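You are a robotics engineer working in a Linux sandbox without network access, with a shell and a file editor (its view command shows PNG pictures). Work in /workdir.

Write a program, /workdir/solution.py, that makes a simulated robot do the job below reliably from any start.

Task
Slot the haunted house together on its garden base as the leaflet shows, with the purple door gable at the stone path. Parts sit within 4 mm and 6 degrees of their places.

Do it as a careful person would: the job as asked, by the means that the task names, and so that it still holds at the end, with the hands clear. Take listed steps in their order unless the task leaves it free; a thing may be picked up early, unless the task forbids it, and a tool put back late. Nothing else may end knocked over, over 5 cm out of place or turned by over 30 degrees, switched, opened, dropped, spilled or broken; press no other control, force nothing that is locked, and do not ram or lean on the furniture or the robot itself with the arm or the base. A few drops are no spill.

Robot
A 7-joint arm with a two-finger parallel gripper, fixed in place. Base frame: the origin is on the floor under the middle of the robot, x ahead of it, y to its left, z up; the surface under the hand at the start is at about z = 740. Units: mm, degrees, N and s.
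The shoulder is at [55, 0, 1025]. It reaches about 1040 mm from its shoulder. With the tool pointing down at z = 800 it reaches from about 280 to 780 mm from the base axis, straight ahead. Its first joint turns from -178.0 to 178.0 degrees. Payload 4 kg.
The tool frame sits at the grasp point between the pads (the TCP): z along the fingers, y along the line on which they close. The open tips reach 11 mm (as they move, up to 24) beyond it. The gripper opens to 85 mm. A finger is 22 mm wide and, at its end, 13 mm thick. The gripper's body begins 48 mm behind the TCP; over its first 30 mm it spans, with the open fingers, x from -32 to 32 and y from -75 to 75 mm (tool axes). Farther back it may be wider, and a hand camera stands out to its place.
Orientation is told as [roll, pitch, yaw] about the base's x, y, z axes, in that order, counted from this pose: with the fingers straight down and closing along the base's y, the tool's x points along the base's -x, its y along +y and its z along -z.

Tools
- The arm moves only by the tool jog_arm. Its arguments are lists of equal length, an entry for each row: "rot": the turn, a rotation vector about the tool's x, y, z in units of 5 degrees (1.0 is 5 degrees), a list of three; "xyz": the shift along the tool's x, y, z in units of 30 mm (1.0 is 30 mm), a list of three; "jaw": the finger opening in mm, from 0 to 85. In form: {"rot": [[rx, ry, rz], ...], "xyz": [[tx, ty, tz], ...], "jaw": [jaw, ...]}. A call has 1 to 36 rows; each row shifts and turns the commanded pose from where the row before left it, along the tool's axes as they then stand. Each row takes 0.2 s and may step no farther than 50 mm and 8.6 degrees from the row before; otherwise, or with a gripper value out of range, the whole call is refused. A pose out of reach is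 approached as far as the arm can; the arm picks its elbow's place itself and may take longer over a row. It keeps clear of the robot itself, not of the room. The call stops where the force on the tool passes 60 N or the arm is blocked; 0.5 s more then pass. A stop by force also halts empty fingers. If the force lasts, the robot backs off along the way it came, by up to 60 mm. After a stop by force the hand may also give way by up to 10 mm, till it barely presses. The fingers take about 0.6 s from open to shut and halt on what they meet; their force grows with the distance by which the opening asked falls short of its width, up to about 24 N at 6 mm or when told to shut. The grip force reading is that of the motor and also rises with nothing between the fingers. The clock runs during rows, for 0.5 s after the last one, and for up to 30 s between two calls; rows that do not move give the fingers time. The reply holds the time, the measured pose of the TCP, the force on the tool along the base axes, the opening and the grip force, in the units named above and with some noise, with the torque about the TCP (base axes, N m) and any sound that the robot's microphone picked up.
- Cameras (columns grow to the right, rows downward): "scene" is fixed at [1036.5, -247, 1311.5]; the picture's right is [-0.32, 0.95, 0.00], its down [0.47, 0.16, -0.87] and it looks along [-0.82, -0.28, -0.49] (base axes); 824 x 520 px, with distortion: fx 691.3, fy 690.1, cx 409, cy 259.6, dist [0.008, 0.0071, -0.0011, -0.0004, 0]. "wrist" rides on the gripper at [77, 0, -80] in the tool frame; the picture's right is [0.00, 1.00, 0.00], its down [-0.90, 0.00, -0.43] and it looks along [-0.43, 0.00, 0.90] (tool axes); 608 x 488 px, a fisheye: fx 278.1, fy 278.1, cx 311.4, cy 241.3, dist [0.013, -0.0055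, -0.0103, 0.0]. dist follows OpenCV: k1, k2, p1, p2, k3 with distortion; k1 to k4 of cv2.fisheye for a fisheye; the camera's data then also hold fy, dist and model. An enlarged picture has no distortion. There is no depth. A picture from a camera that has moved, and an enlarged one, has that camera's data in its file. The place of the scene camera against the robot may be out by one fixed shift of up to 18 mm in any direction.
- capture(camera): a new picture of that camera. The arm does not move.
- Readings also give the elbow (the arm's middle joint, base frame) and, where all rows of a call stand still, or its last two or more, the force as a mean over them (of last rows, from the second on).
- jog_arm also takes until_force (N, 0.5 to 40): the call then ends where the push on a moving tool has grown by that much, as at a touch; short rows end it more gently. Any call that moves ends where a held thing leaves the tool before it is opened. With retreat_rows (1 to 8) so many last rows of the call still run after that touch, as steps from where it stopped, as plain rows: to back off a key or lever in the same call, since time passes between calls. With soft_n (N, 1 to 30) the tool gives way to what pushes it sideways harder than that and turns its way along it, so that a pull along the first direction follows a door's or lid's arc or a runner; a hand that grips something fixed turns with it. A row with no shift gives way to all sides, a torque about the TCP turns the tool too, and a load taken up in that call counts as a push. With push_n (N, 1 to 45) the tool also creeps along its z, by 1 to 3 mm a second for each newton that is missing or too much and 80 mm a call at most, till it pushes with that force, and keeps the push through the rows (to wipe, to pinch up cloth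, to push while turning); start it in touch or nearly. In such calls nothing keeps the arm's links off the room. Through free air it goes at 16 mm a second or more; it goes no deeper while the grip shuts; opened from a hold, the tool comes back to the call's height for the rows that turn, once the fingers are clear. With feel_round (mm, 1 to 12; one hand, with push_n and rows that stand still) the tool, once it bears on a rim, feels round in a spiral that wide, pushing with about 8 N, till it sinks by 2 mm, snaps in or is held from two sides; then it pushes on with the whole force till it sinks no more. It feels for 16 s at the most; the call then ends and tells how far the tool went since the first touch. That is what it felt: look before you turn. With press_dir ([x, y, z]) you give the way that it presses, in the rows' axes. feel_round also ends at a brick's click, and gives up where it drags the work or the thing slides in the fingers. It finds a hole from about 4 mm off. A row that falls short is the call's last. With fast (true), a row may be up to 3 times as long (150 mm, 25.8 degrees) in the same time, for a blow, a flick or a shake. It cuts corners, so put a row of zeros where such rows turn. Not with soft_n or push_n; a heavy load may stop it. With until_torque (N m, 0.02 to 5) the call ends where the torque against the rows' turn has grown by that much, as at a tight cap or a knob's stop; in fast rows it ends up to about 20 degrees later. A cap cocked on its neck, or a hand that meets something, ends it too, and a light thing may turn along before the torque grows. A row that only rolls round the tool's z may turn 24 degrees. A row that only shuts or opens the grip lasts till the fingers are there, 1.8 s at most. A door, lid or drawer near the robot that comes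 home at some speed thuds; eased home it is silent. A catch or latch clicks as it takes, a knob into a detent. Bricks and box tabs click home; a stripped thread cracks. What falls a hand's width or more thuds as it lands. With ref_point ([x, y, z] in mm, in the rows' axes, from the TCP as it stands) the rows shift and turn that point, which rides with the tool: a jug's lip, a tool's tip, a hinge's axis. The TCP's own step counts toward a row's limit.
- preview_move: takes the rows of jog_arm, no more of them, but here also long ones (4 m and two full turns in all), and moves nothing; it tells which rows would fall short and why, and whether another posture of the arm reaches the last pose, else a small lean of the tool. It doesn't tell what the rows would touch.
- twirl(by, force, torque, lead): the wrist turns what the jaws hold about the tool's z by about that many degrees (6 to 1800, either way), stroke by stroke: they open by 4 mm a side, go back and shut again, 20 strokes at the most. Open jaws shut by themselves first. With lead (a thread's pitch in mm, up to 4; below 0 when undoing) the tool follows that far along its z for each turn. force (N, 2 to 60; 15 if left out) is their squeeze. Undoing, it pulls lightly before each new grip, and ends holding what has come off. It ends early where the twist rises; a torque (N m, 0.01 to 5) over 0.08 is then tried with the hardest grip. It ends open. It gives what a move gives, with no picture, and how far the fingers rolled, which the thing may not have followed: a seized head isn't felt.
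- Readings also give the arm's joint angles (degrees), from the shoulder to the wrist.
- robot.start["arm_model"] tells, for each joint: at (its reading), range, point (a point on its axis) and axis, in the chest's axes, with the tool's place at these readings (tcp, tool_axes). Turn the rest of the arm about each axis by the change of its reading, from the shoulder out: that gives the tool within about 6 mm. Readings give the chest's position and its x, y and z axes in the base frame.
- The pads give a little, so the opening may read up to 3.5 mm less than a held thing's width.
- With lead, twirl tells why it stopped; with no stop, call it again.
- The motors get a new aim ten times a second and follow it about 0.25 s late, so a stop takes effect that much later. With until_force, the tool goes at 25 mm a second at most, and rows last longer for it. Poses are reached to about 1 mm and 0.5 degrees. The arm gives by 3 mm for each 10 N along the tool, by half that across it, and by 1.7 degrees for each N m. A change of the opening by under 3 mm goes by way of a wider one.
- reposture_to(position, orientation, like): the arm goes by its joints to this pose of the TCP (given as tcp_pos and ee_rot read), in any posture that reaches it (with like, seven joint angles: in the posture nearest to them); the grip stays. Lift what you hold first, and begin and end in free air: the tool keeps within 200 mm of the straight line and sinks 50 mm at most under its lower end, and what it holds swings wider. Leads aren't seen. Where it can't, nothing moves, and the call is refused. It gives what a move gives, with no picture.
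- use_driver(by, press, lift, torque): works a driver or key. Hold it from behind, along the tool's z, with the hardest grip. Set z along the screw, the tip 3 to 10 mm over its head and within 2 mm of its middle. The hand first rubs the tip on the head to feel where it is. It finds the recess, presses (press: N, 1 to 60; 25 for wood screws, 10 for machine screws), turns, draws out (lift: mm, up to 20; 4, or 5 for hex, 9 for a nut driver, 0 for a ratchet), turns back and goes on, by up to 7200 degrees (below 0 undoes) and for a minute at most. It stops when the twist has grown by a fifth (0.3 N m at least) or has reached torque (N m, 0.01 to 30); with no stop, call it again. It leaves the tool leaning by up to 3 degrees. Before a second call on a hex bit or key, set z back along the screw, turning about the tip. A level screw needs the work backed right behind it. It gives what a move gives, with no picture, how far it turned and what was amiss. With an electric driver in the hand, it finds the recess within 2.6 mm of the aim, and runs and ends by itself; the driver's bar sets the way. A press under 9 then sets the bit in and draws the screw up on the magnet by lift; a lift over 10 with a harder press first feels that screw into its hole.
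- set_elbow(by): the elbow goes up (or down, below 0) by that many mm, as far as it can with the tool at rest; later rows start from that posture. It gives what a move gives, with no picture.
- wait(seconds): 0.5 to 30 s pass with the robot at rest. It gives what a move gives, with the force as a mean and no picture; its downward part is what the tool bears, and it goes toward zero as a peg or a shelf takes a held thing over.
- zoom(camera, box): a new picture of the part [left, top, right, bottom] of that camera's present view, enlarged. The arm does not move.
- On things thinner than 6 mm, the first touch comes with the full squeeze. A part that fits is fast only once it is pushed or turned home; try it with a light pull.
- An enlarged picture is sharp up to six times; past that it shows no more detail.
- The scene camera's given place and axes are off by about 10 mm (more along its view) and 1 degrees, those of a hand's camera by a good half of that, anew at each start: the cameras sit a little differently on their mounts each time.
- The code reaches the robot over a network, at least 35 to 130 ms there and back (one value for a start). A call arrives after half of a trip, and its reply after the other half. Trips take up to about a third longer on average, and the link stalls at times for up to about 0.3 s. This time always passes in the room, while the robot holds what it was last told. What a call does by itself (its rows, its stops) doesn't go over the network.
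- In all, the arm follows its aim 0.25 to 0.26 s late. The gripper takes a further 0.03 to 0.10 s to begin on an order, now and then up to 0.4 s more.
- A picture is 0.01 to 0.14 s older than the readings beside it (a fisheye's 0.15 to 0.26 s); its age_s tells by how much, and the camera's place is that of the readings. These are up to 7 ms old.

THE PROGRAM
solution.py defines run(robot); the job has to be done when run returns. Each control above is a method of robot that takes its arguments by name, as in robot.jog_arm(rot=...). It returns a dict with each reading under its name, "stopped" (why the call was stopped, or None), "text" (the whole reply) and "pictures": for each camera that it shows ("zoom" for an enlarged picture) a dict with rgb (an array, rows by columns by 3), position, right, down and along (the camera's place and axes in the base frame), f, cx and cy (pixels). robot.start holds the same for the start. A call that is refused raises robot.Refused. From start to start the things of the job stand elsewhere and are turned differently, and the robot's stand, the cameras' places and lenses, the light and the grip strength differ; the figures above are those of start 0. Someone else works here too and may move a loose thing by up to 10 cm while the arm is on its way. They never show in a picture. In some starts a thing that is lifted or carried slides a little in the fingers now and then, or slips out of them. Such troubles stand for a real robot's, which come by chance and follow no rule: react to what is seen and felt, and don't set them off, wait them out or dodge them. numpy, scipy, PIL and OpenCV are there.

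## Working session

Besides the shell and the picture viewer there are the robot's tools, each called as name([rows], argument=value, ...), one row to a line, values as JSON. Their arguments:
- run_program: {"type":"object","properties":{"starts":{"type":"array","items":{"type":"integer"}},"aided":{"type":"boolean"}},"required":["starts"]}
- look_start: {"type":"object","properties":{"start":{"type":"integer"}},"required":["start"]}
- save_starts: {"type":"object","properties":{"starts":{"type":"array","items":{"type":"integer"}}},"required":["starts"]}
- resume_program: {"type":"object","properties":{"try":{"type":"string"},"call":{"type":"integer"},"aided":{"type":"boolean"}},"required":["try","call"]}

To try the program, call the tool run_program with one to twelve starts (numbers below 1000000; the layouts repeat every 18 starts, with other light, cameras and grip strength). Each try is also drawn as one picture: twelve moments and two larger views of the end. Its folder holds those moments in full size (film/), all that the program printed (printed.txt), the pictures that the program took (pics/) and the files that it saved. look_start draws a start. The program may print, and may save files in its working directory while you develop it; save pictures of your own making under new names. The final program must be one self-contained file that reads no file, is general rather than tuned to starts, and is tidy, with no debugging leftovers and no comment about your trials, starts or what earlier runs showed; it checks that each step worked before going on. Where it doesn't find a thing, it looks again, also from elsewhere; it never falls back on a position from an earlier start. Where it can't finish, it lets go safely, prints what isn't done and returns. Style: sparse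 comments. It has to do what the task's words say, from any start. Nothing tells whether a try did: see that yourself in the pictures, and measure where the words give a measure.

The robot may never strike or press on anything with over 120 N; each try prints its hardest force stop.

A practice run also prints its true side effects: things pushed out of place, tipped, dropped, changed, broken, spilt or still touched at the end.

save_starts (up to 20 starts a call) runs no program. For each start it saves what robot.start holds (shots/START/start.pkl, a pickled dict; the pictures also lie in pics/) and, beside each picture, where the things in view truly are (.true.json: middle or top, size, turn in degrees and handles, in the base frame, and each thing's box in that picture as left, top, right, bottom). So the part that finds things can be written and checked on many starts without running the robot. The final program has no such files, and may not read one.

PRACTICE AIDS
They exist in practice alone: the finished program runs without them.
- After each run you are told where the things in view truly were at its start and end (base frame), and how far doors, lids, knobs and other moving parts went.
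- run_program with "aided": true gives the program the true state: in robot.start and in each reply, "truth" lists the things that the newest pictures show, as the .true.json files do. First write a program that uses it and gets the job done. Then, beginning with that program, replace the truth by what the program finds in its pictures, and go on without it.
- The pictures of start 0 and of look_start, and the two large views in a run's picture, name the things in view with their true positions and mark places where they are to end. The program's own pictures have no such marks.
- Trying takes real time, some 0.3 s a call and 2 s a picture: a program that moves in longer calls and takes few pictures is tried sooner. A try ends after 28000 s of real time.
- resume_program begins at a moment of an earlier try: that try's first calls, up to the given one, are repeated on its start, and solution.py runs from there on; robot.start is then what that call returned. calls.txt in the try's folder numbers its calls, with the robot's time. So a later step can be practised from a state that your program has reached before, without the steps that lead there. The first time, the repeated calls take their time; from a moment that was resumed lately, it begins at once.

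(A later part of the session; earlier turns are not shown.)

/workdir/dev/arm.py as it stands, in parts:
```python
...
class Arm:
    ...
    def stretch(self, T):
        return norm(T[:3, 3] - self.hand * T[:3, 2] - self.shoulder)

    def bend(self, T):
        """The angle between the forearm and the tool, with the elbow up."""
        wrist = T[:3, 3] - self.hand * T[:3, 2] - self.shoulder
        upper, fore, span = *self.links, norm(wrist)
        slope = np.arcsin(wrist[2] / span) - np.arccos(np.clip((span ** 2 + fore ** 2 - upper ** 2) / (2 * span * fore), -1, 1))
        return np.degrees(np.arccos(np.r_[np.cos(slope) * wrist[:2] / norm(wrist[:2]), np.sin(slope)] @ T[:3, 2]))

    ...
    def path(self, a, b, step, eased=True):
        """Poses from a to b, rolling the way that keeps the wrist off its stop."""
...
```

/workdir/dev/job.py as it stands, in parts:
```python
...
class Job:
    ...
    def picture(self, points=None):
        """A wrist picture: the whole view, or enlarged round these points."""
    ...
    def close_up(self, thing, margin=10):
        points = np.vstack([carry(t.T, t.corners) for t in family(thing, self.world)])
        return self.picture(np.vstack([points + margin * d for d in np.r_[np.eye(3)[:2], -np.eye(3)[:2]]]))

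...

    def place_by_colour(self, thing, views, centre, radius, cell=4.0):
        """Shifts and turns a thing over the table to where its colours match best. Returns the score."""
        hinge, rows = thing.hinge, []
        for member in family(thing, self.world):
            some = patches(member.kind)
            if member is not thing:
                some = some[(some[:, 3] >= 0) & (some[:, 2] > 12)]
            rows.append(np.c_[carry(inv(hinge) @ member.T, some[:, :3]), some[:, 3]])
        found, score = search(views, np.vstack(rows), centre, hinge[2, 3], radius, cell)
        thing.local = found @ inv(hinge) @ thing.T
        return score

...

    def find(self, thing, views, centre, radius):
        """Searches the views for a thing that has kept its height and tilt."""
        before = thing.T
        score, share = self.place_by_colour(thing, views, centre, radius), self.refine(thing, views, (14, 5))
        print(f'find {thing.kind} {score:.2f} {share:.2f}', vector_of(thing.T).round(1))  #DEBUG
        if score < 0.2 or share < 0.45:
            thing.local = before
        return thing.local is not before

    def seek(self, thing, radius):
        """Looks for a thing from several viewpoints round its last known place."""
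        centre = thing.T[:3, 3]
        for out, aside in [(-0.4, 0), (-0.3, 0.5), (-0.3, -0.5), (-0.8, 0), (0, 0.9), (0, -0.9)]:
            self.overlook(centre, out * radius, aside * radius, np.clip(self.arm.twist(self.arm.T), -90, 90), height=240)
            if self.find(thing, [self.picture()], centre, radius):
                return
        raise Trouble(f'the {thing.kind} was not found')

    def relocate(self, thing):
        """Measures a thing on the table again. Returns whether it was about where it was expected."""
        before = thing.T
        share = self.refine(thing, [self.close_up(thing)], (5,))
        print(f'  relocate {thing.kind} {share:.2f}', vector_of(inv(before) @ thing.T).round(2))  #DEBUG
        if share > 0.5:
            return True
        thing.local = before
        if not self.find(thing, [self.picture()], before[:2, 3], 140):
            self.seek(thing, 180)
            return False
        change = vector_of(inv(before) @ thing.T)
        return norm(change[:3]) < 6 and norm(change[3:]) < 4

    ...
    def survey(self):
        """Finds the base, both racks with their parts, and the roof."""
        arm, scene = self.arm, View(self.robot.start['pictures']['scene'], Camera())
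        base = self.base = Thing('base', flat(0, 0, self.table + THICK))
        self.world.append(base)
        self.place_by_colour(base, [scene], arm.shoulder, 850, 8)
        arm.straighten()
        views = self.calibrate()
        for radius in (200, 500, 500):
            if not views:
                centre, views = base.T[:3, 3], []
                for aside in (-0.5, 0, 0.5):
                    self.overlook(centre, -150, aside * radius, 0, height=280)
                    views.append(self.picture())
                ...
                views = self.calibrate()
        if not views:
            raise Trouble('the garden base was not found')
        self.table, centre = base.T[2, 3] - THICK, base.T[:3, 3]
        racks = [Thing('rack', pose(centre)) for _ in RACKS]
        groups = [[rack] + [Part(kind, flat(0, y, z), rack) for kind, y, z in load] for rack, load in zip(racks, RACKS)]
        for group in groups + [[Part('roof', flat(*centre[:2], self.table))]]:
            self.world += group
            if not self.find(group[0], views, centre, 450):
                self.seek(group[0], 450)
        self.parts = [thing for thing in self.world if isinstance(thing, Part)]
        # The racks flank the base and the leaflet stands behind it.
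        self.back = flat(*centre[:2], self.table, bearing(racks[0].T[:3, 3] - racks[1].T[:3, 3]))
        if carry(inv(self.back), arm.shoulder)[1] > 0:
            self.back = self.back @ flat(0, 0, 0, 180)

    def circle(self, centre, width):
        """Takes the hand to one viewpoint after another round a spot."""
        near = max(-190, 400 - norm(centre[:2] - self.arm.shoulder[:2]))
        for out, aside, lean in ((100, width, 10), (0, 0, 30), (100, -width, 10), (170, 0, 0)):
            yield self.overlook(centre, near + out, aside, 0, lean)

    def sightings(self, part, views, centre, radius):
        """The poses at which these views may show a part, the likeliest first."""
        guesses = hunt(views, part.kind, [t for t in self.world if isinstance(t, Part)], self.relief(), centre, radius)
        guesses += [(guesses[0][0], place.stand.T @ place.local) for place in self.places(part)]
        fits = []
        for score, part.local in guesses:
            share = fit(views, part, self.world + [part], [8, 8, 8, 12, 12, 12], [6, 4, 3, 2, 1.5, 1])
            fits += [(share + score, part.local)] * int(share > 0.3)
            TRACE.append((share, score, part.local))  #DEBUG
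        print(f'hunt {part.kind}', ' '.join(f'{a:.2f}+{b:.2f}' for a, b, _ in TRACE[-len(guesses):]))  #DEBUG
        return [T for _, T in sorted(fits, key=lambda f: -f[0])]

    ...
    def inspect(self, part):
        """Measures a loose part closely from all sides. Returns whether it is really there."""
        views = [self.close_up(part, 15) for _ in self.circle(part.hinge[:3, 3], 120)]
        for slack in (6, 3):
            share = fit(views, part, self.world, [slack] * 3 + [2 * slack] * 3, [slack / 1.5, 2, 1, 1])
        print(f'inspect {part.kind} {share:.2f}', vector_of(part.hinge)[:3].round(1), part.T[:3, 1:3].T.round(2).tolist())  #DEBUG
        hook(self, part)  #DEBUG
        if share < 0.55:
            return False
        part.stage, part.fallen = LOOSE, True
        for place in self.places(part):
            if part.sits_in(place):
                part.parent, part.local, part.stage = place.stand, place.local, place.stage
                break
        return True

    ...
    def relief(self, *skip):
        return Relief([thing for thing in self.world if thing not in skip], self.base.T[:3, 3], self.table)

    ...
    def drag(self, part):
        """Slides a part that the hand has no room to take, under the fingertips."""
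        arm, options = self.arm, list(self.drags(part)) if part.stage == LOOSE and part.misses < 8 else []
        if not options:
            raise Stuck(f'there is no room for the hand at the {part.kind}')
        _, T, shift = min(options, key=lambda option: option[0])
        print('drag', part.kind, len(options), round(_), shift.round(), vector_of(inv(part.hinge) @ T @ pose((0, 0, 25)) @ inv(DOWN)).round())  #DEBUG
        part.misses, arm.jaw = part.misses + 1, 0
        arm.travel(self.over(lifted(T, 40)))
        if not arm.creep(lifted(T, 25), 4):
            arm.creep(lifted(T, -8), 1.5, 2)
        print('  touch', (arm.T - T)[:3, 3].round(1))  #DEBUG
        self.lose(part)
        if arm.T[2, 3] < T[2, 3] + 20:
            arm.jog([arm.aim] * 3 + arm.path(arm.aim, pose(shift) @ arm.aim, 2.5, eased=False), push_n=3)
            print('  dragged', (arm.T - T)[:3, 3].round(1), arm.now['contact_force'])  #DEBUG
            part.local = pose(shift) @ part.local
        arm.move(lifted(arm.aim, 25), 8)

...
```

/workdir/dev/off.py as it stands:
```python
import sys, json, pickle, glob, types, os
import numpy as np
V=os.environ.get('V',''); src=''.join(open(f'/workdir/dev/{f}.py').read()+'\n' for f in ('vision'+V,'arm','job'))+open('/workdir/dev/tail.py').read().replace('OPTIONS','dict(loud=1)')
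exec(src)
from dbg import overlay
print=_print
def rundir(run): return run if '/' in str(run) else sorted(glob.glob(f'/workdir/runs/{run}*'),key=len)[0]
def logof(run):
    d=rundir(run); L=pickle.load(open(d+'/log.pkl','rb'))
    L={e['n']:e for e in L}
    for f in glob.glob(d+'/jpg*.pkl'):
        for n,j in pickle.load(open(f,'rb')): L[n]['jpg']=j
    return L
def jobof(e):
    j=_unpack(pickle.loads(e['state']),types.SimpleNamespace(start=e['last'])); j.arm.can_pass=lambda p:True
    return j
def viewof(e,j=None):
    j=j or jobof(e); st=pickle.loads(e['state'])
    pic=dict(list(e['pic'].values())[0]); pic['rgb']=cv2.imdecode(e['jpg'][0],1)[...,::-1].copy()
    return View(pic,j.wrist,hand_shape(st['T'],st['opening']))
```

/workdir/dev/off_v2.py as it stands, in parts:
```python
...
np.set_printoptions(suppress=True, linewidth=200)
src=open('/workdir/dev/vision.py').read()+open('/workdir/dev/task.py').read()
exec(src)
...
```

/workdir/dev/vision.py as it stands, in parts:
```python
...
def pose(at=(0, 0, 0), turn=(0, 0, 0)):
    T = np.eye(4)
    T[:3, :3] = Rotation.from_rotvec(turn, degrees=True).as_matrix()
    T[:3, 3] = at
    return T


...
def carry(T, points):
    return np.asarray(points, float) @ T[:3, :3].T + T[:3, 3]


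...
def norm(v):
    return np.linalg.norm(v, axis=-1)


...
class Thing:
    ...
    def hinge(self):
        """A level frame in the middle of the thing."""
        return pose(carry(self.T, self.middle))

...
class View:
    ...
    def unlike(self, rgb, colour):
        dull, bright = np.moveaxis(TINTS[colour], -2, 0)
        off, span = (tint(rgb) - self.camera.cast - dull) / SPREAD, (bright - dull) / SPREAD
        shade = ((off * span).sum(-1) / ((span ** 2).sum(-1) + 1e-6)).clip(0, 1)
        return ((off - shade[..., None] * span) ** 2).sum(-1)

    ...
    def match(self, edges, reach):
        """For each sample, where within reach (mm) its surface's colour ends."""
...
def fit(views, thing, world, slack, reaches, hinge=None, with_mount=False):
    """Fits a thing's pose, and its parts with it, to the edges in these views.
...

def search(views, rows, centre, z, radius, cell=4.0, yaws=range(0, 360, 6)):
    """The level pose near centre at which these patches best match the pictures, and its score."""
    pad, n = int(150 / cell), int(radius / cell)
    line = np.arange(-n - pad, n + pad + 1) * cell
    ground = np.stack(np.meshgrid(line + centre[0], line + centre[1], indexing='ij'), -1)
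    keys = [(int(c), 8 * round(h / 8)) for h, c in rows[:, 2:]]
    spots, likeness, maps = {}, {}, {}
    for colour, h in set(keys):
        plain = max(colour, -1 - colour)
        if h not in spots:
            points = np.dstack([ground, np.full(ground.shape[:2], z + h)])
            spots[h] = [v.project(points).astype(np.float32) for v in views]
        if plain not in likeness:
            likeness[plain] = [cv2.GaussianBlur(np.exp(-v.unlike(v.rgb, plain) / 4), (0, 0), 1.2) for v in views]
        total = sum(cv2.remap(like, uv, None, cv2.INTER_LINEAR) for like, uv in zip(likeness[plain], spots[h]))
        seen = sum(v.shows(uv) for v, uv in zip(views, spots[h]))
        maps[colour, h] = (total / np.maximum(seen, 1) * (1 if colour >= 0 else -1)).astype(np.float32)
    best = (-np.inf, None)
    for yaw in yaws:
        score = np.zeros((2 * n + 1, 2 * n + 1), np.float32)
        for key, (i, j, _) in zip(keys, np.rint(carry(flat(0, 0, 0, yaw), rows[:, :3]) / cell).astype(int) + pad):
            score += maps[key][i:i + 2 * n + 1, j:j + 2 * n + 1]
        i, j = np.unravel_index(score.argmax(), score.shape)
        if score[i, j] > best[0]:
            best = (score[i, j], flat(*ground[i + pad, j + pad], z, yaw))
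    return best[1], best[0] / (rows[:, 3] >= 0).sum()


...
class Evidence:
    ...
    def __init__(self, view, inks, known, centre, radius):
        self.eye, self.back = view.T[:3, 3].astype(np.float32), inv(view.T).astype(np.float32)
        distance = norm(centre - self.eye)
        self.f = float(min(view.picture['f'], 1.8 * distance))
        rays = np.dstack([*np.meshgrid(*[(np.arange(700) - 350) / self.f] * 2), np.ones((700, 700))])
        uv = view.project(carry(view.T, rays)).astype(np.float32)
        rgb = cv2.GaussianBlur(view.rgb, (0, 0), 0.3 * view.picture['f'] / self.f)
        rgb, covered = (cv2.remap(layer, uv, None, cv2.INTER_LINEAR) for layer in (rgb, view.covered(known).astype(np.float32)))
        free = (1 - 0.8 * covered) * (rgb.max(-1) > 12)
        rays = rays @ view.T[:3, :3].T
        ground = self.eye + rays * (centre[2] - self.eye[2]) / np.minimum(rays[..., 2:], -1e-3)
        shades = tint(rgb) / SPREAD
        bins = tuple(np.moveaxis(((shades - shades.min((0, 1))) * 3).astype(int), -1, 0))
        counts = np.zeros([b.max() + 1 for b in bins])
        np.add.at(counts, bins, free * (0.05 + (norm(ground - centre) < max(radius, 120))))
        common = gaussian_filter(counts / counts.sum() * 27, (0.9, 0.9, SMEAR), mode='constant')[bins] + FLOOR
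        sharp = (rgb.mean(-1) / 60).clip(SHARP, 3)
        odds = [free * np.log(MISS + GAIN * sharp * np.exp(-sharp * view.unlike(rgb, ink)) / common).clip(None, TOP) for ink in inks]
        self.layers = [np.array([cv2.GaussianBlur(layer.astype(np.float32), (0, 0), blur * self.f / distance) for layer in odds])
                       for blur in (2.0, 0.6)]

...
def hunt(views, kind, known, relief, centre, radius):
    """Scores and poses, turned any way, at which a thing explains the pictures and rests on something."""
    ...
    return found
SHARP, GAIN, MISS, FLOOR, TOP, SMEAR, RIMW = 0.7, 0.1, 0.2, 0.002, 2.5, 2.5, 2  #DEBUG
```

```bash
cd /workdir; grep -n "" runs/019_start116/dbg.txt | sed -n 1,140p | cut -c1-220
```

```text
1:[15 21s] calib 0.91 [ 309.38 -619.47  755.12    0.      0.    169.17] [  1.28  -0.63 -11.15  -0.03  -0.34   0.31] [-0.9   0.5  -0.55] [0.04 0.04 0.13]
2:[15 21s] find rack 0.52 0.73 [ 109.5 -528.9  755.1    0.     0.   179.2]
3:[15 21s] find rack 0.46 0.81 [ 504.2 -509.1  755.1    0.     0.   176.4]
4:[15 21s] find roof 0.67 0.72 [ 314.2 -413.6  739.1    0.     0.   -10.3]
5:[15 21s] plan window gable cost 23 stage 1>0 on base way 0 4 at [ 0. 94.] tilt 16 16 stretch 616 699 twist 85 58
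6:[17 41s]   relocate rack 0.86 [1.29 0.   0.   0.   0.   0.16]
7:[19 42s]   relocate rack 0.84 [-0.6  -0.14  0.    0.    0.   -0.04]
8:[22 48s]   at grip False [-0.23  0.41  0.84 -0.08 -0.1  -0.08] [0.2, 0.2, -1.0]
9:[23 49s]   grip 3.9 30.7 [-0.5, 0.5, 0.0]
10:[24 49s]   hold 0.81 [0.81] [ 0.36 -0.02 -0.01  0.02 -0.14 -0.04]
11:[24 49s]      truth: est-true [-0.3 -0.4 -0.1] tilt est/true 0.1 0 
12:[26 50s]   hold 0.79 [0.78 0.79 0.79 0.78 0.78 0.76 0.6  0.54 0.33 0.38 0.34 0.3  0.22 0.18 0.13] [-0.19  0.15 -0.06  0.05 -0.07 -0.07]
13:[26 50s]      truth: est-true [ 0.2  0.4 -0.8] tilt est/true 0.3 0 
14:[27 54s] DROP window gable 0 0.23 [ 116. -593.  810.]
15:[31 61s]   relocate base 0.87 [-0.36  0.12  0.    0.    0.   -0.07]
16:[34 68s]   relocate base 0.90 [ 0.45 -0.12  0.    0.    0.    0.04]
17:[35 68s]   hold 0.53 [0.34 0.44 0.49 0.53 0.41 0.4  0.41 0.37 0.21 0.15 0.2  0.19 0.2  0.28 0.24] [ 0.8   0.43 -0.57  0.16 -0.19 -0.21]
18:[35 68s]      truth: est-true [ 2.8  0.1 42.2] tilt est/true 0.2 5 <<<<<
19:[36 71s]   entry [ 0.19  0.08 46.27] [ 0.43  0.3  -0.42]
20:[37 72s]   down True [ 0.69 -0.8  46.26] [-0.6, -0.8, 0.7]
21:[38 72s]   relocate base 0.90 [ 0.76 -0.18  0.    0.    0.   -0.17]
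22:[39 72s]   hold 0.44 [0.35 0.39 0.41 0.44 0.38 0.36 0.39 0.41 0.27 0.25 0.22 0.16 0.2  0.28 0.31] [-0.09 -0.19 -0.55  0.07  0.05  0.02]
23:[39 72s]      truth: est-true [ 3.3 -0.2 41.6] tilt est/true 0.2 4 <<<<<
24:[39 72s]   seated True [-0.43 -0.76 45.71]
25:[41 76s]   relocate base 0.88 [0.17 0.12 0.   0.   0.   0.01]
26:[42 76s]   hold 0.12 [ 0.09  0.09  0.12  0.06 -0.03  0.06  0.1   0.09  0.05 -0.06 -0.06 -0.09 -0.1  -0.09 -0.06] [-0.51 -0.9   1.99 -0.24  0.21  0.45]
27:[42 76s]      truth: est-true [ 4.8  3.7 44.1] tilt est/true 1.3 3 <<<<<
28:[43 78s]   entry [ 2.98  7.11 43.92] [ 0.93  0.96 -0.29]
29:[44 80s]   down True [ 3.05  7.54 43.82] [-0.7, 1.0, 0.3]
30:[45 80s]   relocate base 0.89 [-1.47  0.89  0.    0.    0.    0.59]
31:[46 80s]   hold 0.12 [ 0.12  0.12  0.11  0.11  0.07  0.    0.   -0.02 -0.01 -0.12 -0.09 -0.09 -0.1  -0.13 -0.08] [ 0.01  0.15  3.71  0.02 -0.01 -0.07]
32:[46 80s]      truth: est-true [ 6.1  3.8 47.5] tilt est/true 1.5 3 <<<<<
33:[46 80s]   seated True [ 5.2   7.03 47.54]
34:[48 83s]   relocate base 0.84 [0.16 0.11 0.   0.   0.   0.04]
35:[49 83s]   hold 0.07 [-0.02  0.07  0.01 -0.03 -0.05 -0.07 -0.08 -0.11 -0.11 -0.13 -0.15 -0.16 -0.18 -0.15 -0.13] [-0.05  0.08 -0.08 -0.01 -0.   -0.03]
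36:[49 83s]      truth: est-true [ 4.6  7.9 46.7] tilt est/true 2.7 5 <<<<<
37:[50 86s]   entry [ 3.34 13.17 47.51] [ 1.9   1.54 -1.42]
38:[51 87s]   down True [ 3.24 12.64 47.51] [-1.2, 1.2, 1.3]
39:[52 87s]   relocate base 0.84 [-0.99  3.09  0.    0.    0.    0.43]
40:[53 87s]   hold 0.07 [ 0.07  0.07  0.05 -0.01 -0.05 -0.08 -0.08  0.01 -0.03 -0.03 -0.14 -0.11 -0.13 -0.14 -0.14] [ 0.   -0.03  0.27 -0.01  0.    0.02]
41:[53 87s]      truth: est-true [ 5.   5.3 47.6] tilt est/true 2.4 4 <<<<<
42:[53 87s]   seated True [ 4.73  9.67 47.77]
43:[55 91s]   relocate base 0.77 [-0.12  2.    0.    0.    0.   -0.18]
44:[56 91s]   hold 0.06 [ 0.06  0.03 -0.02 -0.04 -0.05 -0.07 -0.08 -0.03 -0.08 -0.06 -0.15 -0.16 -0.18 -0.2  -0.22] [-0.06  0.66  3.16 -0.16 -0.   -0.21]
45:[56 91s]      truth: est-true [ 3.7  9.8 49.6] tilt est/true 3.7 6 <<<<<
46:[57 94s]   entry [ 3.39 17.25 50.68] [ 2.9   2.33 -2.43]
47:[58 96s]   down True [ 3.19 16.44 50.57] [-0.6, 1.8, 1.0]
48:[59 96s]   relocate base 0.83 [-0.39  5.75  0.    0.    0.   -0.01]
49:[60 96s]   hold 0.06 [ 0.06  0.05  0.02 -0.05 -0.06 -0.09 -0.09 -0.01 -0.02 -0.1  -0.14 -0.12 -0.13 -0.15 -0.16] [-0.01 -0.57  0.72  0.16  0.    0.18]
50:[60 96s]      truth: est-true [ 3.8  6.5 51. ] tilt est/true 3.8 3 <<<<<
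51:[60 96s]   seated True [ 3.55 10.34 51.27]
52:[62 100s]   relocate base 0.80 [-0.49  1.54  0.    0.    0.   -0.17]
53:[63 100s]   hold 0.13 [ 0.12  0.12  0.12  0.13  0.09  0.11  0.09  0.07  0.07  0.07  0.01 -0.03 -0.04 -0.06 -0.05] [ -0.11   0.36 -12.91  -0.04  -0.    -0.14]
54:[63 100s]      truth: est-true [ 3.7 11.6 36.9] tilt est/true 5.3 6 <<<<<
55:[64 103s]   entry [ 1.43 19.1  38.15] [ 3.78  3.11 -2.68]
56:[65 105s]   down True [ 1.34 18.48 38.35] [0.3, 1.0, 1.4]
57:[66 105s]   relocate base 0.82 [-1.1   6.21  0.    0.    0.   -0.13]
58:[67 105s]   hold 0.06 [ 0.02  0.06  0.02 -0.   -0.01 -0.04  0.04  0.04  0.04 -0.04 -0.06 -0.07 -0.09 -0.1  -0.1 ] [-0.01 -0.5   8.73  0.07  0.    0.17]
59:[67 105s]      truth: est-true [ 3.   6.9 46.6] tilt est/true 4.9 3 <<<<<
60:[67 105s]   seated True [ 2.23 11.27 47.04]
61:[69 109s]   relocate base 0.82 [-0.01  0.77  0.    0.    0.    0.01]
62:[70 109s]   hold 0.19 [ 0.19  0.19  0.15  0.13  0.1   0.06  0.08  0.06  0.06  0.06 -0.01 -0.02 -0.04 -0.05 -0.03] [-0.05  0.09  3.64  0.    0.   -0.05]
63:[70 109s]      truth: est-true [ 2.2 11.9 49.1] tilt est/true 6.1 6 <<<<<
64:[71 112s]   entry [ 0.62 18.81 50.44] [ 4.52  3.81 -2.79]
65:[72 114s]   down True [ 0.6  18.59 50.41] [0.2, 1.4, 2.1]
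66:[73 114s]   relocate base 0.40 [4.17 6.36 0.   0.   0.   0.16]
67:[74 114s] find base 0.64 0.68 [ 308.8 -646.2  755.1    0.     0.   -10.3]
68:[75 114s]   hold 0.04 [ 0.04  0.04 -0.03 -0.05 -0.07 -0.08 -0.02 -0.01 -0.01 -0.11 -0.1  -0.12 -0.13 -0.15 -0.18] [-0.01 -0.07 -3.46 -0.02 -0.    0.05]
69:[75 114s]      truth: est-true [ 1.8  7.9 46.3] tilt est/true 5.7 3 <<<<<
70:[75 114s]   seated False [  54.44 -124.7    46.95]
71:[79 126s]   relocate base 0.70 [ 0.5  -5.5   0.    0.    0.   -1.03]
72:[82 133s]   relocate base 0.73 [-0.3  -1.03  0.    0.    0.   -0.04]
73:[83 133s]   hold 0.41 [0.28 0.29 0.25 0.22 0.38 0.39 0.31 0.35 0.29 0.19 0.25 0.37 0.37 0.41 0.4 ] [ -0.01  -0.55 -49.83  -0.49   0.33  -0.01]
74:[83 133s]      truth: est-true [ 2.2 -0.6 -3.2] tilt est/true 0.4 4 <<<<<
75:[86 138s]   entry [ 0.53  0.34 14.14] [-0.13 -0.31 -0.07]
76:[87 140s]   down True [0.11 0.36 9.84] [0.8, -0.5, -0.1]
77:[88 140s]   relocate base 0.78 [ 0.11  0.12  0.    0.    0.   -0.  ]
78:[89 140s]   hold 0.75 [0.28 0.26 0.31 0.33 0.35 0.29 0.35 0.44 0.45 0.62 0.66 0.66 0.67 0.75 0.69] [-0.52  0.25  1.74  0.26  0.18  0.12]
79:[89 140s]      truth: est-true [ 1.5 -0.1 -1.5] tilt est/true 0.2 4 <<<<<
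80:[89 140s]   seated True [-0.98  1.17 11.58]
81:[91 143s]   relocate base 0.80 [0.04 0.13 0.   0.   0.   0.02]
82:[92 143s]   hold 0.70 [0.3  0.32 0.36 0.35 0.29 0.33 0.35 0.46 0.47 0.59 0.61 0.62 0.67 0.7  0.69] [ 0.01  0.09 -0.06  0.06 -0.07 -0.04]
83:[92 143s]      truth: est-true [ 1.7 -0.  -1.3] tilt est/true 0.3 4 <<<<<
84:[94 147s]   entry [ 0.02 -0.38 14.92] [ 0.19 -0.2  -0.01]
85:[95 149s]   down True [ 0.44  0.63 11.72] [-0.3, 0.1, 0.1]
86:[96 149s]   relocate base 0.79 [-0.14 -0.22  0.    0.    0.   -0.01]
87:[97 149s]   hold 0.72 [0.32 0.34 0.35 0.34 0.35 0.33 0.36 0.45 0.46 0.47 0.5  0.63 0.63 0.72 0.7 ] [-0.12 -0.09 -0.18  0.06  0.08 -0.04]
88:[97 149s]      truth: est-true [ 1.5  0.2 -1.5] tilt est/true 0.3 4 <<<<<
89:[97 149s]   seated True [ 0.24  0.89 11.54]
90:[98 153s] Setback: the window gable would not go in
91:[101 162s]   relocate rack 0.82 [ 0.03  1.62  0.    0.    0.   -0.01]
92:[103 168s]   relocate rack 0.84 [ 0.4  -0.17  0.    0.    0.   -0.  ]
93:[104 168s]   hold 0.74 [0.25 0.32 0.34 0.37 0.39 0.42 0.45 0.5  0.44 0.47 0.45 0.55 0.55 0.74 0.72] [ 0.17 -0.15 -1.33  0.13  0.12 -0.01]
94:[104 168s]      truth: est-true [ 1.7  0.3 -2.3] tilt est/true 0.5 4 <<<<<
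95:[108 174s]   entry [-0.    0.15 14.11] [ 0.19 -0.    0.06]
96:[109 177s]   down True [1.43 0.31 1.51] [0.0, -0.4, 0.4]
97:[110 177s]   relocate rack 0.85 [ 2.24 -0.16  0.    0.    0.   -1.03]
98:[111 177s]   hold 0.79 [0.31 0.33 0.35 0.36 0.39 0.37 0.4  0.44 0.47 0.45 0.44 0.5  0.79 0.79 0.78] [-0.29  0.2   0.88  0.02 -0.1   0.01]
99:[111 177s]      truth: est-true [ 1.7 -0.  -1.7] tilt est/true 0.4 4 <<<<<
100:[111 177s]   seated True [-2.19  0.71  2.4 ]
101:[115 184s]   relocate rack 0.77 [-0.08 -0.11  0.    0.    0.    0.08]
102:[116 184s]   check 0.84 [-0.09  0.03  0.09  0.04  0.02  0.38]
103:[116 184s] plan window gable cost 8 stage 1>0 on base way 0 4 at [ 0. 94.] tilt 0 0 stretch 621 650 twist -96 57
104:[118 192s]   relocate rack 0.87 [ 0.41 -0.06  0.    0.    0.    0.06]
105:[120 193s]   relocate rack 0.87 [-0.05  0.01  0.    0.    0.    0.03]
106:[123 199s]   at grip False [-0.1  -0.23  0.17  0.2   0.2  -0.06] [0.2, 0.2, -0.1]
107:[124 200s]   grip 4.1 30.9 [0.0, 1.1, 0.8]
108:[125 200s]   hold 0.66 [0.66] [ 0.52 -0.35 -0.03  0.08 -0.07  0.15]
109:[125 200s]      truth: est-true [-0.3 -0.2 -0.1] tilt est/true 0.1 0 
110:[127 202s]   hold 0.93 [0.93 0.93 0.93 0.93 0.93 0.43 0.38 0.35 0.33 0.27 0.23 0.29 0.28 0.3  0.3  0.19] [ 0.07  0.07  0.18 -0.04 -0.08 -0.05]
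111:[127 202s]      truth: est-true [-0.5 -0.3  0.1] tilt est/true 0.2 0 
112:[128 205s]     !! stopped in row 8: the held thing left the tool; the commanded pose is now the measured one
113:[128 205s] Setback: the arm was stopped in row 8: the held thing left the tool; the commanded pose is now the measured one
114:[138 220s] hunt window gable 0.53+0.24 0.24+0.21 0.27+0.20 0.28+0.20 0.28+0.19 0.22+0.19 0.23+0.18 0.23+0.18 0.15+0.24 0.62+0.24
115:[146 245s] inspect window gable 0.85 [ 104.1 -605.2  810.9] [[-0.03, -1.0, 0.0], [0.0, 0.0, 1.0]]
116:[146 245s]      truth: est-true [-0.   0.6  0.4] tilt est/true 0.2 0 
117:[147 245s]     preview every row is in reach
118:[147 245s] plan window gable cost 7 stage 1>0 on base way 0 4 at [ 0. 94.] tilt 0 0 stretch 622 650 twist 84 57
119:[149 252s]   relocate rack 0.86 [ 0.42 -0.57  0.    0.    0.   -0.01]
120:[151 254s]   relocate rack 0.87 [-0.25  0.21  0.    0.    0.    0.02]
121:[153 258s]   at grip False [-0.29 -0.66 -0.13 -0.1  -0.    0.15] [-0.3, 1.3, 0.6]
122:[154 260s]   grip 3.7 30.6 [-0.5, 0.5, 0.0]
123:[155 260s]   hold 0.79 [0.79] [ 0.14 -0.14 -0.    0.18 -0.09  0.04]
124:[155 260s]      truth: est-true [ 0.1  0.1 -0.1] tilt est/true 0.3 0 
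125:[157 261s]   hold 0.93 [0.61 0.93 0.93 0.93 0.93 0.61 0.41 0.37 0.34 0.3  0.25 0.23 0.31 0.32 0.32 0.32] [-0.19  0.08 -1.13  0.02  0.13 -0.04]
126:[157 261s]      truth: est-true [ 0.1 -0.2 -1.2] tilt est/true 0.3 0 
127:[159 266s]   relocate base 0.72 [-0.07  0.65  0.    0.    0.   -0.04]
128:[161 272s]   relocate base 0.69 [-0.31 -0.04  0.    0.    0.    0.03]
129:[162 272s]   hold 0.93 [0.78 0.88 0.91 0.93 0.93 0.62 0.41 0.34 0.33 0.29 0.24 0.21 0.3  0.3  0.3  0.3 ] [ 0.2  -0.15  0.   -0.03  0.02  0.03]
130:[162 272s]      truth: est-true [ 0.4  0.2 -1.6] tilt est/true 0.2 0 
131:[163 274s]   entry [-0.26  0.19 13.07] [-0.04  0.16 -0.07]
132:[164 276s]   down True [ 0.07  0.05 10.37] [-0.4, 0.5, 0.0]
133:[165 276s]   relocate base 0.68 [ 0.14  0.24  0.    0.    0.   -0.  ]
134:[166 276s]   hold 0.93 [0.76 0.93 0.93 0.93 0.93 0.62 0.45 0.43 0.37 0.34 0.3  0.25 0.33 0.34 0.33 0.35] [-0.1   0.27 -0.04  0.   -0.03 -0.09]
135:[166 276s]      truth: est-true [-0.1 -0.  -1.8] tilt est/true 0.1 0 
136:[166 276s]   seated True [-0.03 -0.46 10.32]
137:[168 279s]   relocate base 0.68 [-0.01 -0.03  0.    0.    0.   -0.01]
138:[169 279s]   hold 0.93 [0.77 0.88 0.91 0.91 0.93 0.62 0.41 0.36 0.32 0.3  0.26 0.21 0.31 0.32 0.3  0.3 ] [ 0.22 -0.07 -0.01 -0.09  0.04  0.02]
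139:[169 279s]      truth: est-true [ 0.1 -0.4 -0.9] tilt est/true 0.2 0 
140:[173 285s]   entry [ 0.02 -0.16 14.72] [-0.13  0.17 -0.12]
```

```bash
cd /workdir; grep -n -B8 -A8 "reach\b" runs/019_start111/dbg.txt | grep -v truth | grep -v "every row" | cut -c1-220 | head -80; cat /tmp/c.py
```

```text
12-[24 48s]   hold 0.93 [0.84 0.89 0.93 0.93 0.93 0.93 0.92 0.46 0.32 0.27 0.23 0.19 0.16 0.15 0.14 0.19] [ 0.03  0.01 -0.49 -0.03 -0.    0.02]
14-[26 54s] DROP window gable 1 0.51 [ 269. -562.  903.]
15-[27 56s]     !! 27 heard: thud, thud
16-[28 56s] Setback: the window gable slipped
17-[38 71s] hunt window gable 0.77+0.29 0.76+0.27 0.13+0.24 0.12+0.24 0.14+0.23 0.15+0.23 0.17+0.23 0.34+0.23 0.05+0.29 0.07+0.29
18-[46 90s] inspect window gable 0.75 [ 112.5 -622.4  741.5] [[0.0, -0.0, 1.0], [-0.77, 0.64, 0.01]]
21-[47 90s] plan window gable cost 150 stage 2>2 on base way 1 70.9 at [-54.  35.] tilt 0 0 stretch 606 551 twist -50 1
22-[50 106s]   at grip False [-0.89  0.91  0.36  0.14 -0.02 -0.3 ] [0.4, 0.3, -0.3]
23-[51 108s]   grip 70.9 32.8 [0.7, -0.1, 6.3]
24-[52 108s]   hold 0.87 [0.87] [ 1.45 -0.33 -0.15 -0.09  0.31  0.95]
26-[54 110s]   hold 0.88 [0.88] [ 0.3  -0.05 -0.43 -0.07 -0.03 -0.01]
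28-[57 117s]   laid 12.540648055369388 [-1.03 -0.73  0.59] 70.9
29-[67 130s] inspect window gable 0.79 [ 308.7 -547.4  757.6] [[0.0, -0.0, 1.0], [-0.88, -0.47, -0.0]]
32-[68 130s] plan window gable cost 94 stage 2>1 on rack way 2 4 at [  0. 138.] tilt 50 0 stretch 696 560 twist 10 79
33-[71 145s]   at grip False [-1.75 -0.1   1.13  0.1   0.01 -0.32] [-0.5, 0.0, -0.4]
34-[73 147s]   pinch 9.5 33.1 [-0.4, 0.3, 1.6]
36-[75 151s]   grip 3.9 28.8 [0.1, 0.3, -0.1]
37-[76 151s]   hold 0.91 [0.59 0.91 0.91 0.91 0.84] [-0.17 -0.07 -3.57 -1.07 -0.07  0.27]
39-[78 153s]   hold 0.89 [0.79 0.84 0.89 0.89] [-0.02  0.03  0.11 -0.07  0.03 -0.13]
41-[79 156s]     !! stopped in row 8: the held thing left the tool; the commanded pose is now the measured one
42-[79 156s] Setback: the arm was stopped in row 8: the held thing left the tool; the commanded pose is now the measured one
43-[89 170s] hunt window gable 0.90+0.58 0.89+0.50 0.17+0.46 0.19+0.45 0.17+0.45 0.18+0.44 0.18+0.44 0.16+0.43 0.07+0.58 0.07+0.58 0.08+0.58 0.08+0.58
44-[97 193s] inspect window gable 0.89 [ 285.2 -561.2  757.4] [[0.0, -0.0, 1.0], [-0.89, -0.46, 0.0]]
47-[98 193s] plan window gable cost 113 stage 2>1 on rack way 2 4 at [  0. 138.] tilt 50 0 stretch 709 560 twist 12 79
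48-[104 212s]   at grip False [ 0.43  0.51  2.43 -0.1  -0.27  0.14] [0.0, 0.1, -1.0]
49-[106 214s]   pinch 12.3 32.9 [-0.3, -1.1, 2.6]
51-[108 217s]   grip 4.1 29.1 [-0.1, -0.5, -0.1]
52-[109 217s]   hold 0.92 [0.9  0.88 0.88 0.92 0.6 ] [ 0.14  0.07  0.46 -0.58  0.1   0.03]
54-[111 220s]   hold 0.80 [0.78 0.78 0.78 0.8  0.61] [ 0.25  0.26  1.27  0.17 -0.11 -0.08]
56:[112 224s] Setback: the arm was at the limit of its reach
57-[126 254s] hunt window gable 0.90+0.56 0.17+0.46 0.19+0.44 0.14+0.43 0.19+0.42 0.18+0.42 0.18+0.41 0.35+0.40 0.05+0.56 0.05+0.56 0.04+0.56 0.04+0.56
58-[134 274s] inspect window gable 0.88 [ 294.7 -555.7  757. ] [[-0.0, 0.0, -1.0], [-0.89, -0.46, 0.0]]
61-[135 274s] plan window gable cost 104 stage 2>1 on rack way 2 4 at [  0. 138.] tilt 50 0 stretch 703 560 twist 11 79
62-[141 292s]   at grip False [-0.23 -2.04  1.04  0.3   0.16  0.19] [0.1, 0.8, -0.4]
63-[143 294s]   pinch 9.2 33.1 [0.4, 0.2, 2.2]
65-[145 298s]   grip 3.9 29.5 [1.2, -0.1, -0.5]
66-[146 298s]   hold 0.85 [0.73 0.78 0.78 0.85 0.2 ] [ 0.46 -0.4  -2.15 -1.02 -0.76  0.26]
68-[148 300s]   hold 0.81 [0.81 0.78 0.8  0.81 0.78] [-0.13  0.24 -0.26  0.01 -0.12 -0.21]
70:[149 305s] Setback: the arm was at the limit of its reach
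71-[163 337s] hunt window gable 0.89+0.58 0.19+0.47 0.16+0.45 0.57+0.45 0.17+0.44 0.16+0.43 0.15+0.43 0.16+0.43 0.07+0.58 0.07+0.58 0.07+0.58 0.07+0.58
72-[171 357s] inspect window gable 0.88 [ 315.1 -545.2  757.2] [[-0.0, 0.0, -1.0], [-0.9, -0.45, 0.0]]
75-[172 357s] plan window gable cost 94 stage 2>1 on rack way 2 4 at [  0. 138.] tilt 50 0 stretch 687 560 twist 8 79
76-[178 374s]   at grip False [ 0.63  0.74  1.82  0.1   0.03 -0.26] [0.1, 0.3, 1.2]
77-[180 376s]   pinch 11.2 32.6 [-1.4, -0.7, 2.4]
79-[182 380s]   grip 4.3 29.0 [0.0, 0.5, -0.9]
80-[183 380s]   hold 0.88 [0.85 0.85 0.86 0.88 0.6 ] [ 0.21 -0.1   0.9  -0.87  0.    0.12]
82-[185 382s]   hold 0.81 [0.77 0.79 0.78 0.81 0.81] [ 0.21  0.09 -1.21  0.17  0.1  -0.1 ]
--
88-[192 399s]   entry [-0.37 -0.03 13.29] [0.56 0.05 0.08]
89-[193 402s]   down True [-0.27 -0.32 -0.61] [0.4, -0.2, 0.6]
90-[194 402s]   relocate rack 0.86 [ 0.06 -0.16  0.    0.    0.    0.06]
91-[195 402s]   hold 0.93 [0.93 0.91 0.89 0.91 0.92] [-0.36 -0.37  0.93  0.15 -0.15  0.06]
93-[195 402s]   seated True [-0.24 -0.17  0.32]
94-[199 408s]   relocate rack 0.83 [-0.44 -0.13  0.    0.    0.    0.09]
95-[200 408s]   check 0.87 [-0.13 -0.08  0.18  0.07 -0.02  0.07]
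97-[201 408s] plan window gable cost 17 stage 1>0 on base way 0 4 at [ 0. 94.] tilt 8 8 stretch 540 701 twist 79 64
98-[203 411s]   relocate rack 0.85 [0.16 0.14 0.   0.   0.   0.03]
99-[205 413s]   relocate rack 0.84 [-0.25 -0.09  0.    0.    0.   -0.04]
100-[206 417s]   at grip False [-0.66 -0.22  0.74 -0.37 -0.2  -0.22] [0.3, 0.1, -0.6]
101-[207 418s]   grip 3.9 28.8 [0.1, 0.3, -0.7]
102-[208 418s]   hold 0.89 [0.89] [-0.13 -0.05 -0.02 -0.04 -0.19 -0.  ]
104-[210 420s]   hold 0.93 [0.79 0.79 0.86 0.89 0.93 0.93 0.57 0.51 0.31 0.25 0.21 0.17 0.17 0.15 0.15 0.16] [ 0.4  -0.11 -0.85  0.07  0.    0.03]
--
125-[237 464s]   hold 0.93 [0.85 0.85 0.93 0.93 0.91 0.92 0.4  0.23 0.2  0.21 0.19 0.12 0.12 0.06 0.05] [-0.23  0.54  0.79 -0.06 -0.08 -0.23]
127-[238 467s]     !! stopped in row 8: the held thing left the tool; the commanded pose is now the measured one
128-[238 467s] Setback: the arm was stopped in row 8: the held thing left the tool; the commanded pose is now the measured one
129-[248 481s] hunt door gable 0.87+0.48 0.87+0.36 0.18+0.30 0.18+0.30 0.87+0.28 0.21+0.27 0.21+0.25 0.20+0.25 0.04+0.48 0.06+0.48
130-[256 504s] inspect door gable 0.86 [ 566.8 -477.1  795.5] [[-0.01, 0.62, -0.79], [-0.01, 0.79, 0.62]]
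133-[257 504s] plan door gable cost 40 stage 2>0 on base way 0 4 at [  0. 132.] tilt 52 0 stretch 531 663 twist 41 61
134-[261 518s]   at grip False [-0.39 -0.2  -0.91  0.04 -0.01  0.24] [-0.4, 0.2, -0.1]
135-[262 519s]   grip 3.8 29.9 [-0.1, -0.1, 0.6]
136-[263 519s]   hold 0.87 [0.87] [ 0.28 -0.45 -0.01  0.63  0.1   0.07]
138-[265 521s]   hold 0.93 [0.71 0.83 0.88 0.93 0.92 0.92] [ 0.19 -0.17 -1.13 -0.02 -0.03  0.06]
140-[267 526s]   relocate base 0.84 [ 1.04 -0.74  0.    0.    0.   -0.  ]
--
160-[291 561s]   hold 0.93 [0.93 0.93 0.93 0.92 0.92 0.52 0.5  0.47 0.43 0.42] [-0.11 -0.18  0.13 -0.04 -0.12  0.14]
162-[293 566s] DROP side 1 0.11 [ 535. -467.  893.]
163-[294 568s]     !! 294 heard: thud
164-[295 569s] Setback: the side slipped
165-[305 582s] hunt side 0.90+0.34 0.67+0.31 0.90+0.28 0.67+0.26 0.67+0.24 0.90+0.24 0.25+0.22 0.50+0.21 0.04+0.34 0.04+0.34 0.00+0.34 0.00+0.34 0.26+0.34
import sys,re; sys.path.insert(0,'/workdir/dev')
from off import *
import off
run=sys.argv[1]; L=logof(run); out=[]
print(len(PALETTE))
for line in open(rundir(run)+'/dbg.txt'):
    m=re.match(r'\[(\d+) \d+s\] +(hold|check) (\S+)',line)
    if not m: continue
    n=int(m[1]); e=L[n]; j=jobof(e); v=viewof(e,j); j2=jobof(L[n+1])
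    p=j.held or min([q for q in j.parts if q.stage==SEATED],key=lambda t:norm(v.project(t.hinge[:3,3])-v.size/2))
    if j.held: p.local=j2.held.local if j2.held else p.local
    out.append(f"{n}{m[2][0]}:{p.kind[:3]}:{fit([v],p,j.world,[1,.3,1,.3,.3,.3],[1.8,1,.6,.5]):.2f}")
print(' '.join(out))
```

```bash
cd /workdir; grep -h "Setback\|Stopped\|Setting\|DROP" runs/019_*/dbg.txt | sed 's/^\[[^]]*\] //' | cut -c1-110 | sort | uniq -c | sort -rn | head -50
```

```text
     11 Setback: the window gable would not go in
      8 Setback: the ghost slipped
      7 Setback: the tree slipped
      6 Setback: the window gable slipped
      6 Setback: the side slipped
      6 Setback: the door gable would not go in
      4 Setback: the arm was stopped in row 8: the held thing left the tool; the commanded pose is now the measured on
      4 DROP gave up ghost
      3 Setback: the grip missed the window gable
      3 Setback: the ghost was not found again
      3 Setback: debug cap
      2 Setback: the grip missed the door gable
      2 Setback: the arm was at the limit of its reach
      1 Setting the door gable down: the arm was stopped in row 9: the held thing left the tool; the commanded pose is
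      1 Setback: the tree was not found again
      1 Setback: the arm was stopped in row 10: the held thing left the tool; the commanded pose is now the measured o
      1 DROP window gable 2 0.69 [ 352. -644.  817.]
      1 DROP window gable 2 0.55 [ 317. -572.  828.]
      1 DROP window gable 2 0.5 [ 240. -655.  836.]
      1 DROP window gable 1 0.86 [ 612. -380.  906.]
      1 DROP window gable 1 0.51 [ 269. -562.  903.]
      1 DROP window gable 1 0.36 [ 100. -653.  904.]
      1 DROP window gable 1 0.29 [ 182. -503.  904.]
      1 DROP window gable 0 0.23 [ 116. -593.  810.]
      1 DROP tree 1 0.9 [ 144. -622.  934.]
      1 DROP tree 1 0.75 [ 119. -635.  934.]
      1 DROP tree 1 0.42 [ 173. -546.  936.]
      1 DROP tree 1 0.41 [ 219. -509.  936.]
      1 DROP tree 1 0.38 [ 497. -471.  935.]
      1 DROP tree 0 0.75 [ 186. -540.  896.]
      1 DROP tree 0 0.29 [ 119. -453.  821.]
      1 DROP side 1 0.54 [ 376. -471.  891.]
      1 DROP side 1 0.28 [ 377. -585.  893.]
      1 DROP side 1 0.13 [ 394. -528.  892.]
      1 DROP side 1 0.11 [ 535. -467.  893.]
      1 DROP side 1 0.1 [ 136. -438.  892.]
      1 DROP side 0 0.4 [ 699. -177.  817.]
      1 DROP side 0 0.12 [ 585. -450.  780.]
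      1 DROP ghost 2 0.57 [ 531. -384.  838.]
      1 DROP ghost 2 0.56 [ 370. -566.  827.]
      1 DROP ghost 1 0.89 [ 276. -563.  932.]
      1 DROP ghost 1 0.74 [ 367. -488.  936.]
      1 DROP ghost 1 0.65 [ 265. -552.  934.]
      1 DROP ghost 1 0.3 [ 356. -475.  935.]
      1 DROP ghost 0 0.41 [ 584. -375.  851.]
      1 DROP gave up window gable
      1 DROP gave up tree
      1 DROP gave up side
```

```bash
cd /workdir; cp dev/vision.py dev/vision_v7.py; cp dev/job.py dev/job_v7.py; cp dev/arm.py dev/arm_v7.py
python3 - <<'E'
import re
def sub(f,a,b,n=1):
    s=open(f).read(); assert s.count(a)>=1,(f,a); assert n==0 or s.count(a)==n,(f,a,s.count(a)); open(f,'w').write(s.replace(a,b))
v='dev/vision.py'
sub(v,"SHARP, GAIN, MISS, FLOOR, TOP, SMEAR, RIMW = 0.7, 0.1, 0.2, 0.002, 2.5, 2.5, 2  #DEBUG\n","")
sub(v,"*= RIMW","*= 2")
sub(v,"(0.9, 0.9, SMEAR), mode='constant')[bins] + FLOOR","(0.9, 0.9, 2.5), mode='constant')[bins] + 0.002")
sub(v,".clip(SHARP, 3)",".clip(0.7, 3)")
sub(v,"np.log(MISS + GAIN * sharp * np.exp(-sharp * view.unlike(rgb, ink)) / common).clip(None, TOP)","np.log(0.2 + 0.1 * sharp * np.exp(-sharp * view.unlike(rgb, ink)) / common).clip(None, 2.5)")
sub(v,"def search(views, rows, centre, z, radius, cell=4.0, yaws=range(0, 360, 6)):","def search(views, rows, centre, z, radius, turn, cell):")
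sub(v,"for yaw in yaws:","for yaw in range(-turn, turn, 6):")
a='dev/arm.py'
sub(a,"""        wrist = T[:3, 3] - self.hand * T[:3, 2] - self.shoulder
        excess = norm(wrist[:2]) - np.sqrt(max(limit ** 2 - wrist[2] ** 2, 0))
        return pose((*(-wrist[:2] / norm(wrist[:2]) * max(excess, 0)), 0)) @ T
""","""        \"\"\"T, brought towards the robot as far as the arm's length and the wrist's bend demand.\"\"\"
        wrist = T[:3, 3] - self.hand * T[:3, 2] - self.shoulder
        inward = np.r_[-wrist[:2] / norm(wrist[:2]), 0]
        T = pose(inward * max(norm(wrist[:2]) - np.sqrt(max(limit ** 2 - wrist[2] ** 2, 0)), 0)) @ T
        while self.bend(T) > 114 and self.stretch(T) > 400:
            T = pose(2 * inward) @ T
        return T
""")
j='dev/job.py'
sub(j,"def place_by_colour(self, thing, views, centre, radius, cell=4.0):","def place_by_colour(self, thing, views, centre, radius, turn=180, cell=4.0):")
sub(j,"hinge[2, 3], radius, cell)","hinge[2, 3], radius, turn, cell)")
sub(j,"def find(self, thing, views, centre, radius):","def find(self, thing, views, centre, radius, turn):")
sub(j,"self.place_by_colour(thing, views, centre, radius), self.refine","self.place_by_colour(thing, views, centre, radius, turn), self.refine")
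sub(j,"def seek(self, thing, radius):","def seek(self, thing, radius, turn):")
sub(j,"[self.picture()], centre, radius):","[self.picture()], centre, radius, turn):")
sub(j,"before[:2, 3], 140):\n            self.seek(thing, 180)","before[:2, 3], 140, 84):\n            self.seek(thing, 180, 84)")
sub(j,"arm.shoulder, 850, 8)","arm.shoulder, 850, cell=8)")
sub(j,"centre, 450):\n                self.seek(group[0], 450)","centre, 450, 180):\n                self.seek(group[0], 450, 180)")
sub(j,"""        views = [self.close_up(part, 15) for _ in self.circle(part.hinge[:3, 3], 120)]
        for slack in (6, 3):
            share = fit(views, part, self.world, [slack] * 3 + [2 * slack] * 3, [slack / 1.5, 2, 1, 1])
""","""        def match():
            return [fit(views, part, self.world, [s] * 3 + [2 * s] * 3, [s / 1.5, 2, 1, 1]) for s in (6, 3)][-1]

        centre = np.r_[part.hinge[:2, 3], self.table - 2]
        views = [self.close_up(part, 15) for _ in self.circle(centre, 120)]
        share = match()
        if share < 0.6:
            first = share, part.local
            others = [(match(), part.local) for part.local in self.sightings(part, views, centre, 50)[:2]]
            share, part.local = max([first] + others, key=lambda f: f[0])
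""")
sub(j,"        if share < 0.55:\n            return False\n        part.stage","        if share < 0.5:\n            return False\n        part.stage")
sub(j,"""        guesses = hunt(views, part.kind, [t for t in self.world if isinstance(t, Part)], self.relief(), centre, radius)
""","""        rest = [thing for thing in self.world if thing is not part]
        guesses = hunt(views, part.kind, [t for t in rest if isinstance(t, Part)], self.relief(part), centre, radius)
""")
sub(j,"fit(views, part, self.world + [part], [8","fit(views, part, rest + [part], [8")
sub(j,"arm.path(arm.aim, pose(shift) @ arm.aim, 2.5, eased=False), push_n=3)","arm.path(arm.aim, pose(shift) @ arm.aim, 1.1, eased=False), push_n=6)")
sub(j,"""        fits = []
        for part.local in holds:
            share = fit([view], part, self.world, slack, reaches, hinge)
            fits.append((share - 0.004 * norm(carry(part.T, part.middle) - carry(before, part.middle)), part.local))
        share, part.local = max(fits, key=lambda f: f[0])
""","""        fits = [(0.35, part.local)]
        for doubt, slack, reaches in ((0, slack, reaches), (0.1, np.maximum(slack, [4, 0, 4, 0, 6, 0]), [4, 2, 1, 0.6])):
            for part.local in holds:
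                share = fit([view], part, self.world, slack, reaches, hinge)
                fits.append((share - doubt - 0.004 * norm(carry(part.T, part.middle) - carry(before, part.middle)), part.local))
            share, part.local = max(fits, key=lambda f: f[0])
            if share > 0.6:
                break
""")
E
grep -n "h1.py\|SHARP" dev/h1.py; cat dev/ev.py; grep -h "  hold" runs/01[5-9]*/dbg.txt | awk '{print $4}' | sort -n | awk '{a[int($1*20)]++} END{for(i=0;i<20;i++) print i/20, a[i]}'
```

```text
1:"""h1.py run.. | run n : hunt offline"""
6:for k in 'SHARP GAIN MISS FLOOR TOP SMEAR RIMW'.split():
"""ev.py what run...: replays relocate / hold / check pictures offline"""
import sys,re; sys.path.insert(0,'/workdir/dev')
from off import *
import off
what=sys.argv[1]
def truth_of(e,name,at):
    ts=[t for t in e['truth'] if t['name']==name]
    return min(ts,key=lambda t:norm(at-t['centre'])) if ts else None
NAME=dict(base='garden base',rack='slotted block',tree='bare tree',side='house side',roof='house roof')
off.print=lambda *a:None
for run in sys.argv[2:]:
    L=logof(run); rows=[]; first={}
    for line in open(rundir(run)+'/dbg.txt'):
        m=re.match(r'\[(\d+) \d+s\] +(relocate|hold|check) (\S+)',line)
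        if not m or m[2]!=what: continue
        n=int(m[1]); e=L[n]; j=jobof(e); v=viewof(e,j); j.picture=lambda p=None:v
        if what=='relocate':
            c=[t for t in j.world if t.kind==m[3] and t.parent is None]
            eye=v.T; t=min(c,key=lambda t:norm(v.project(t.hinge[:3,3])-v.size/2))
            share=j.refine(t,[v],(5,)); mid=t.hinge[:3,3]-j.arm.offset
            tr=truth_of(e,NAME.get(t.kind,t.kind),mid)
            d=(mid-tr['centre']) if tr else np.zeros(3); dy=wrap(2*(bearing(t.T[:,0])-tr['yaw']))/2 if tr and 'yaw' in tr else 0
            rows.append((n,share,*d[:2],dy))
            if share<0.62 or norm(d[:2])>1.8 or abs(dy)>1.1: print(run,n,t.kind,f'{share:.2f}',d[:2].round(1),round(dy,1),'was',line.split(m[3])[1][:6])
        if what=='hold':
            p=j.held; moved='] [' in line and len(line.split('[')[2].split())>1
            if moved and 'h' in first: j.first_hold=first['h']; p.local=first['l']
            j.measure_hold(moved)
            if not moved: first['h']=p.local
            first['l']=p.local
            mid=p.hinge[:3,3]-j.arm.offset; tr=truth_of(e,NAME.get(p.kind,p.kind),mid); d=(mid-tr['centre'])@p.T[:3,:3]
            rows.append((n,0,*d))
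            if norm(d)>1.6: print(run,n,p.kind,moved,d.round(1))
    r=np.array(rows); print(run,len(r),'mean',r[:,1:].mean(0).round(2),'sd',r[:,1:].std(0).round(2))
0 4
0.05 5
0.1 6
0.15 2
0.2 2
0.25 3
0.3 1
0.35 1
0.4 3
0.45 3
0.5 4
0.55 15
0.6 44
0.65 65
0.7 39
0.75 79
0.8 155
0.85 252
0.9 502
0.95 
```

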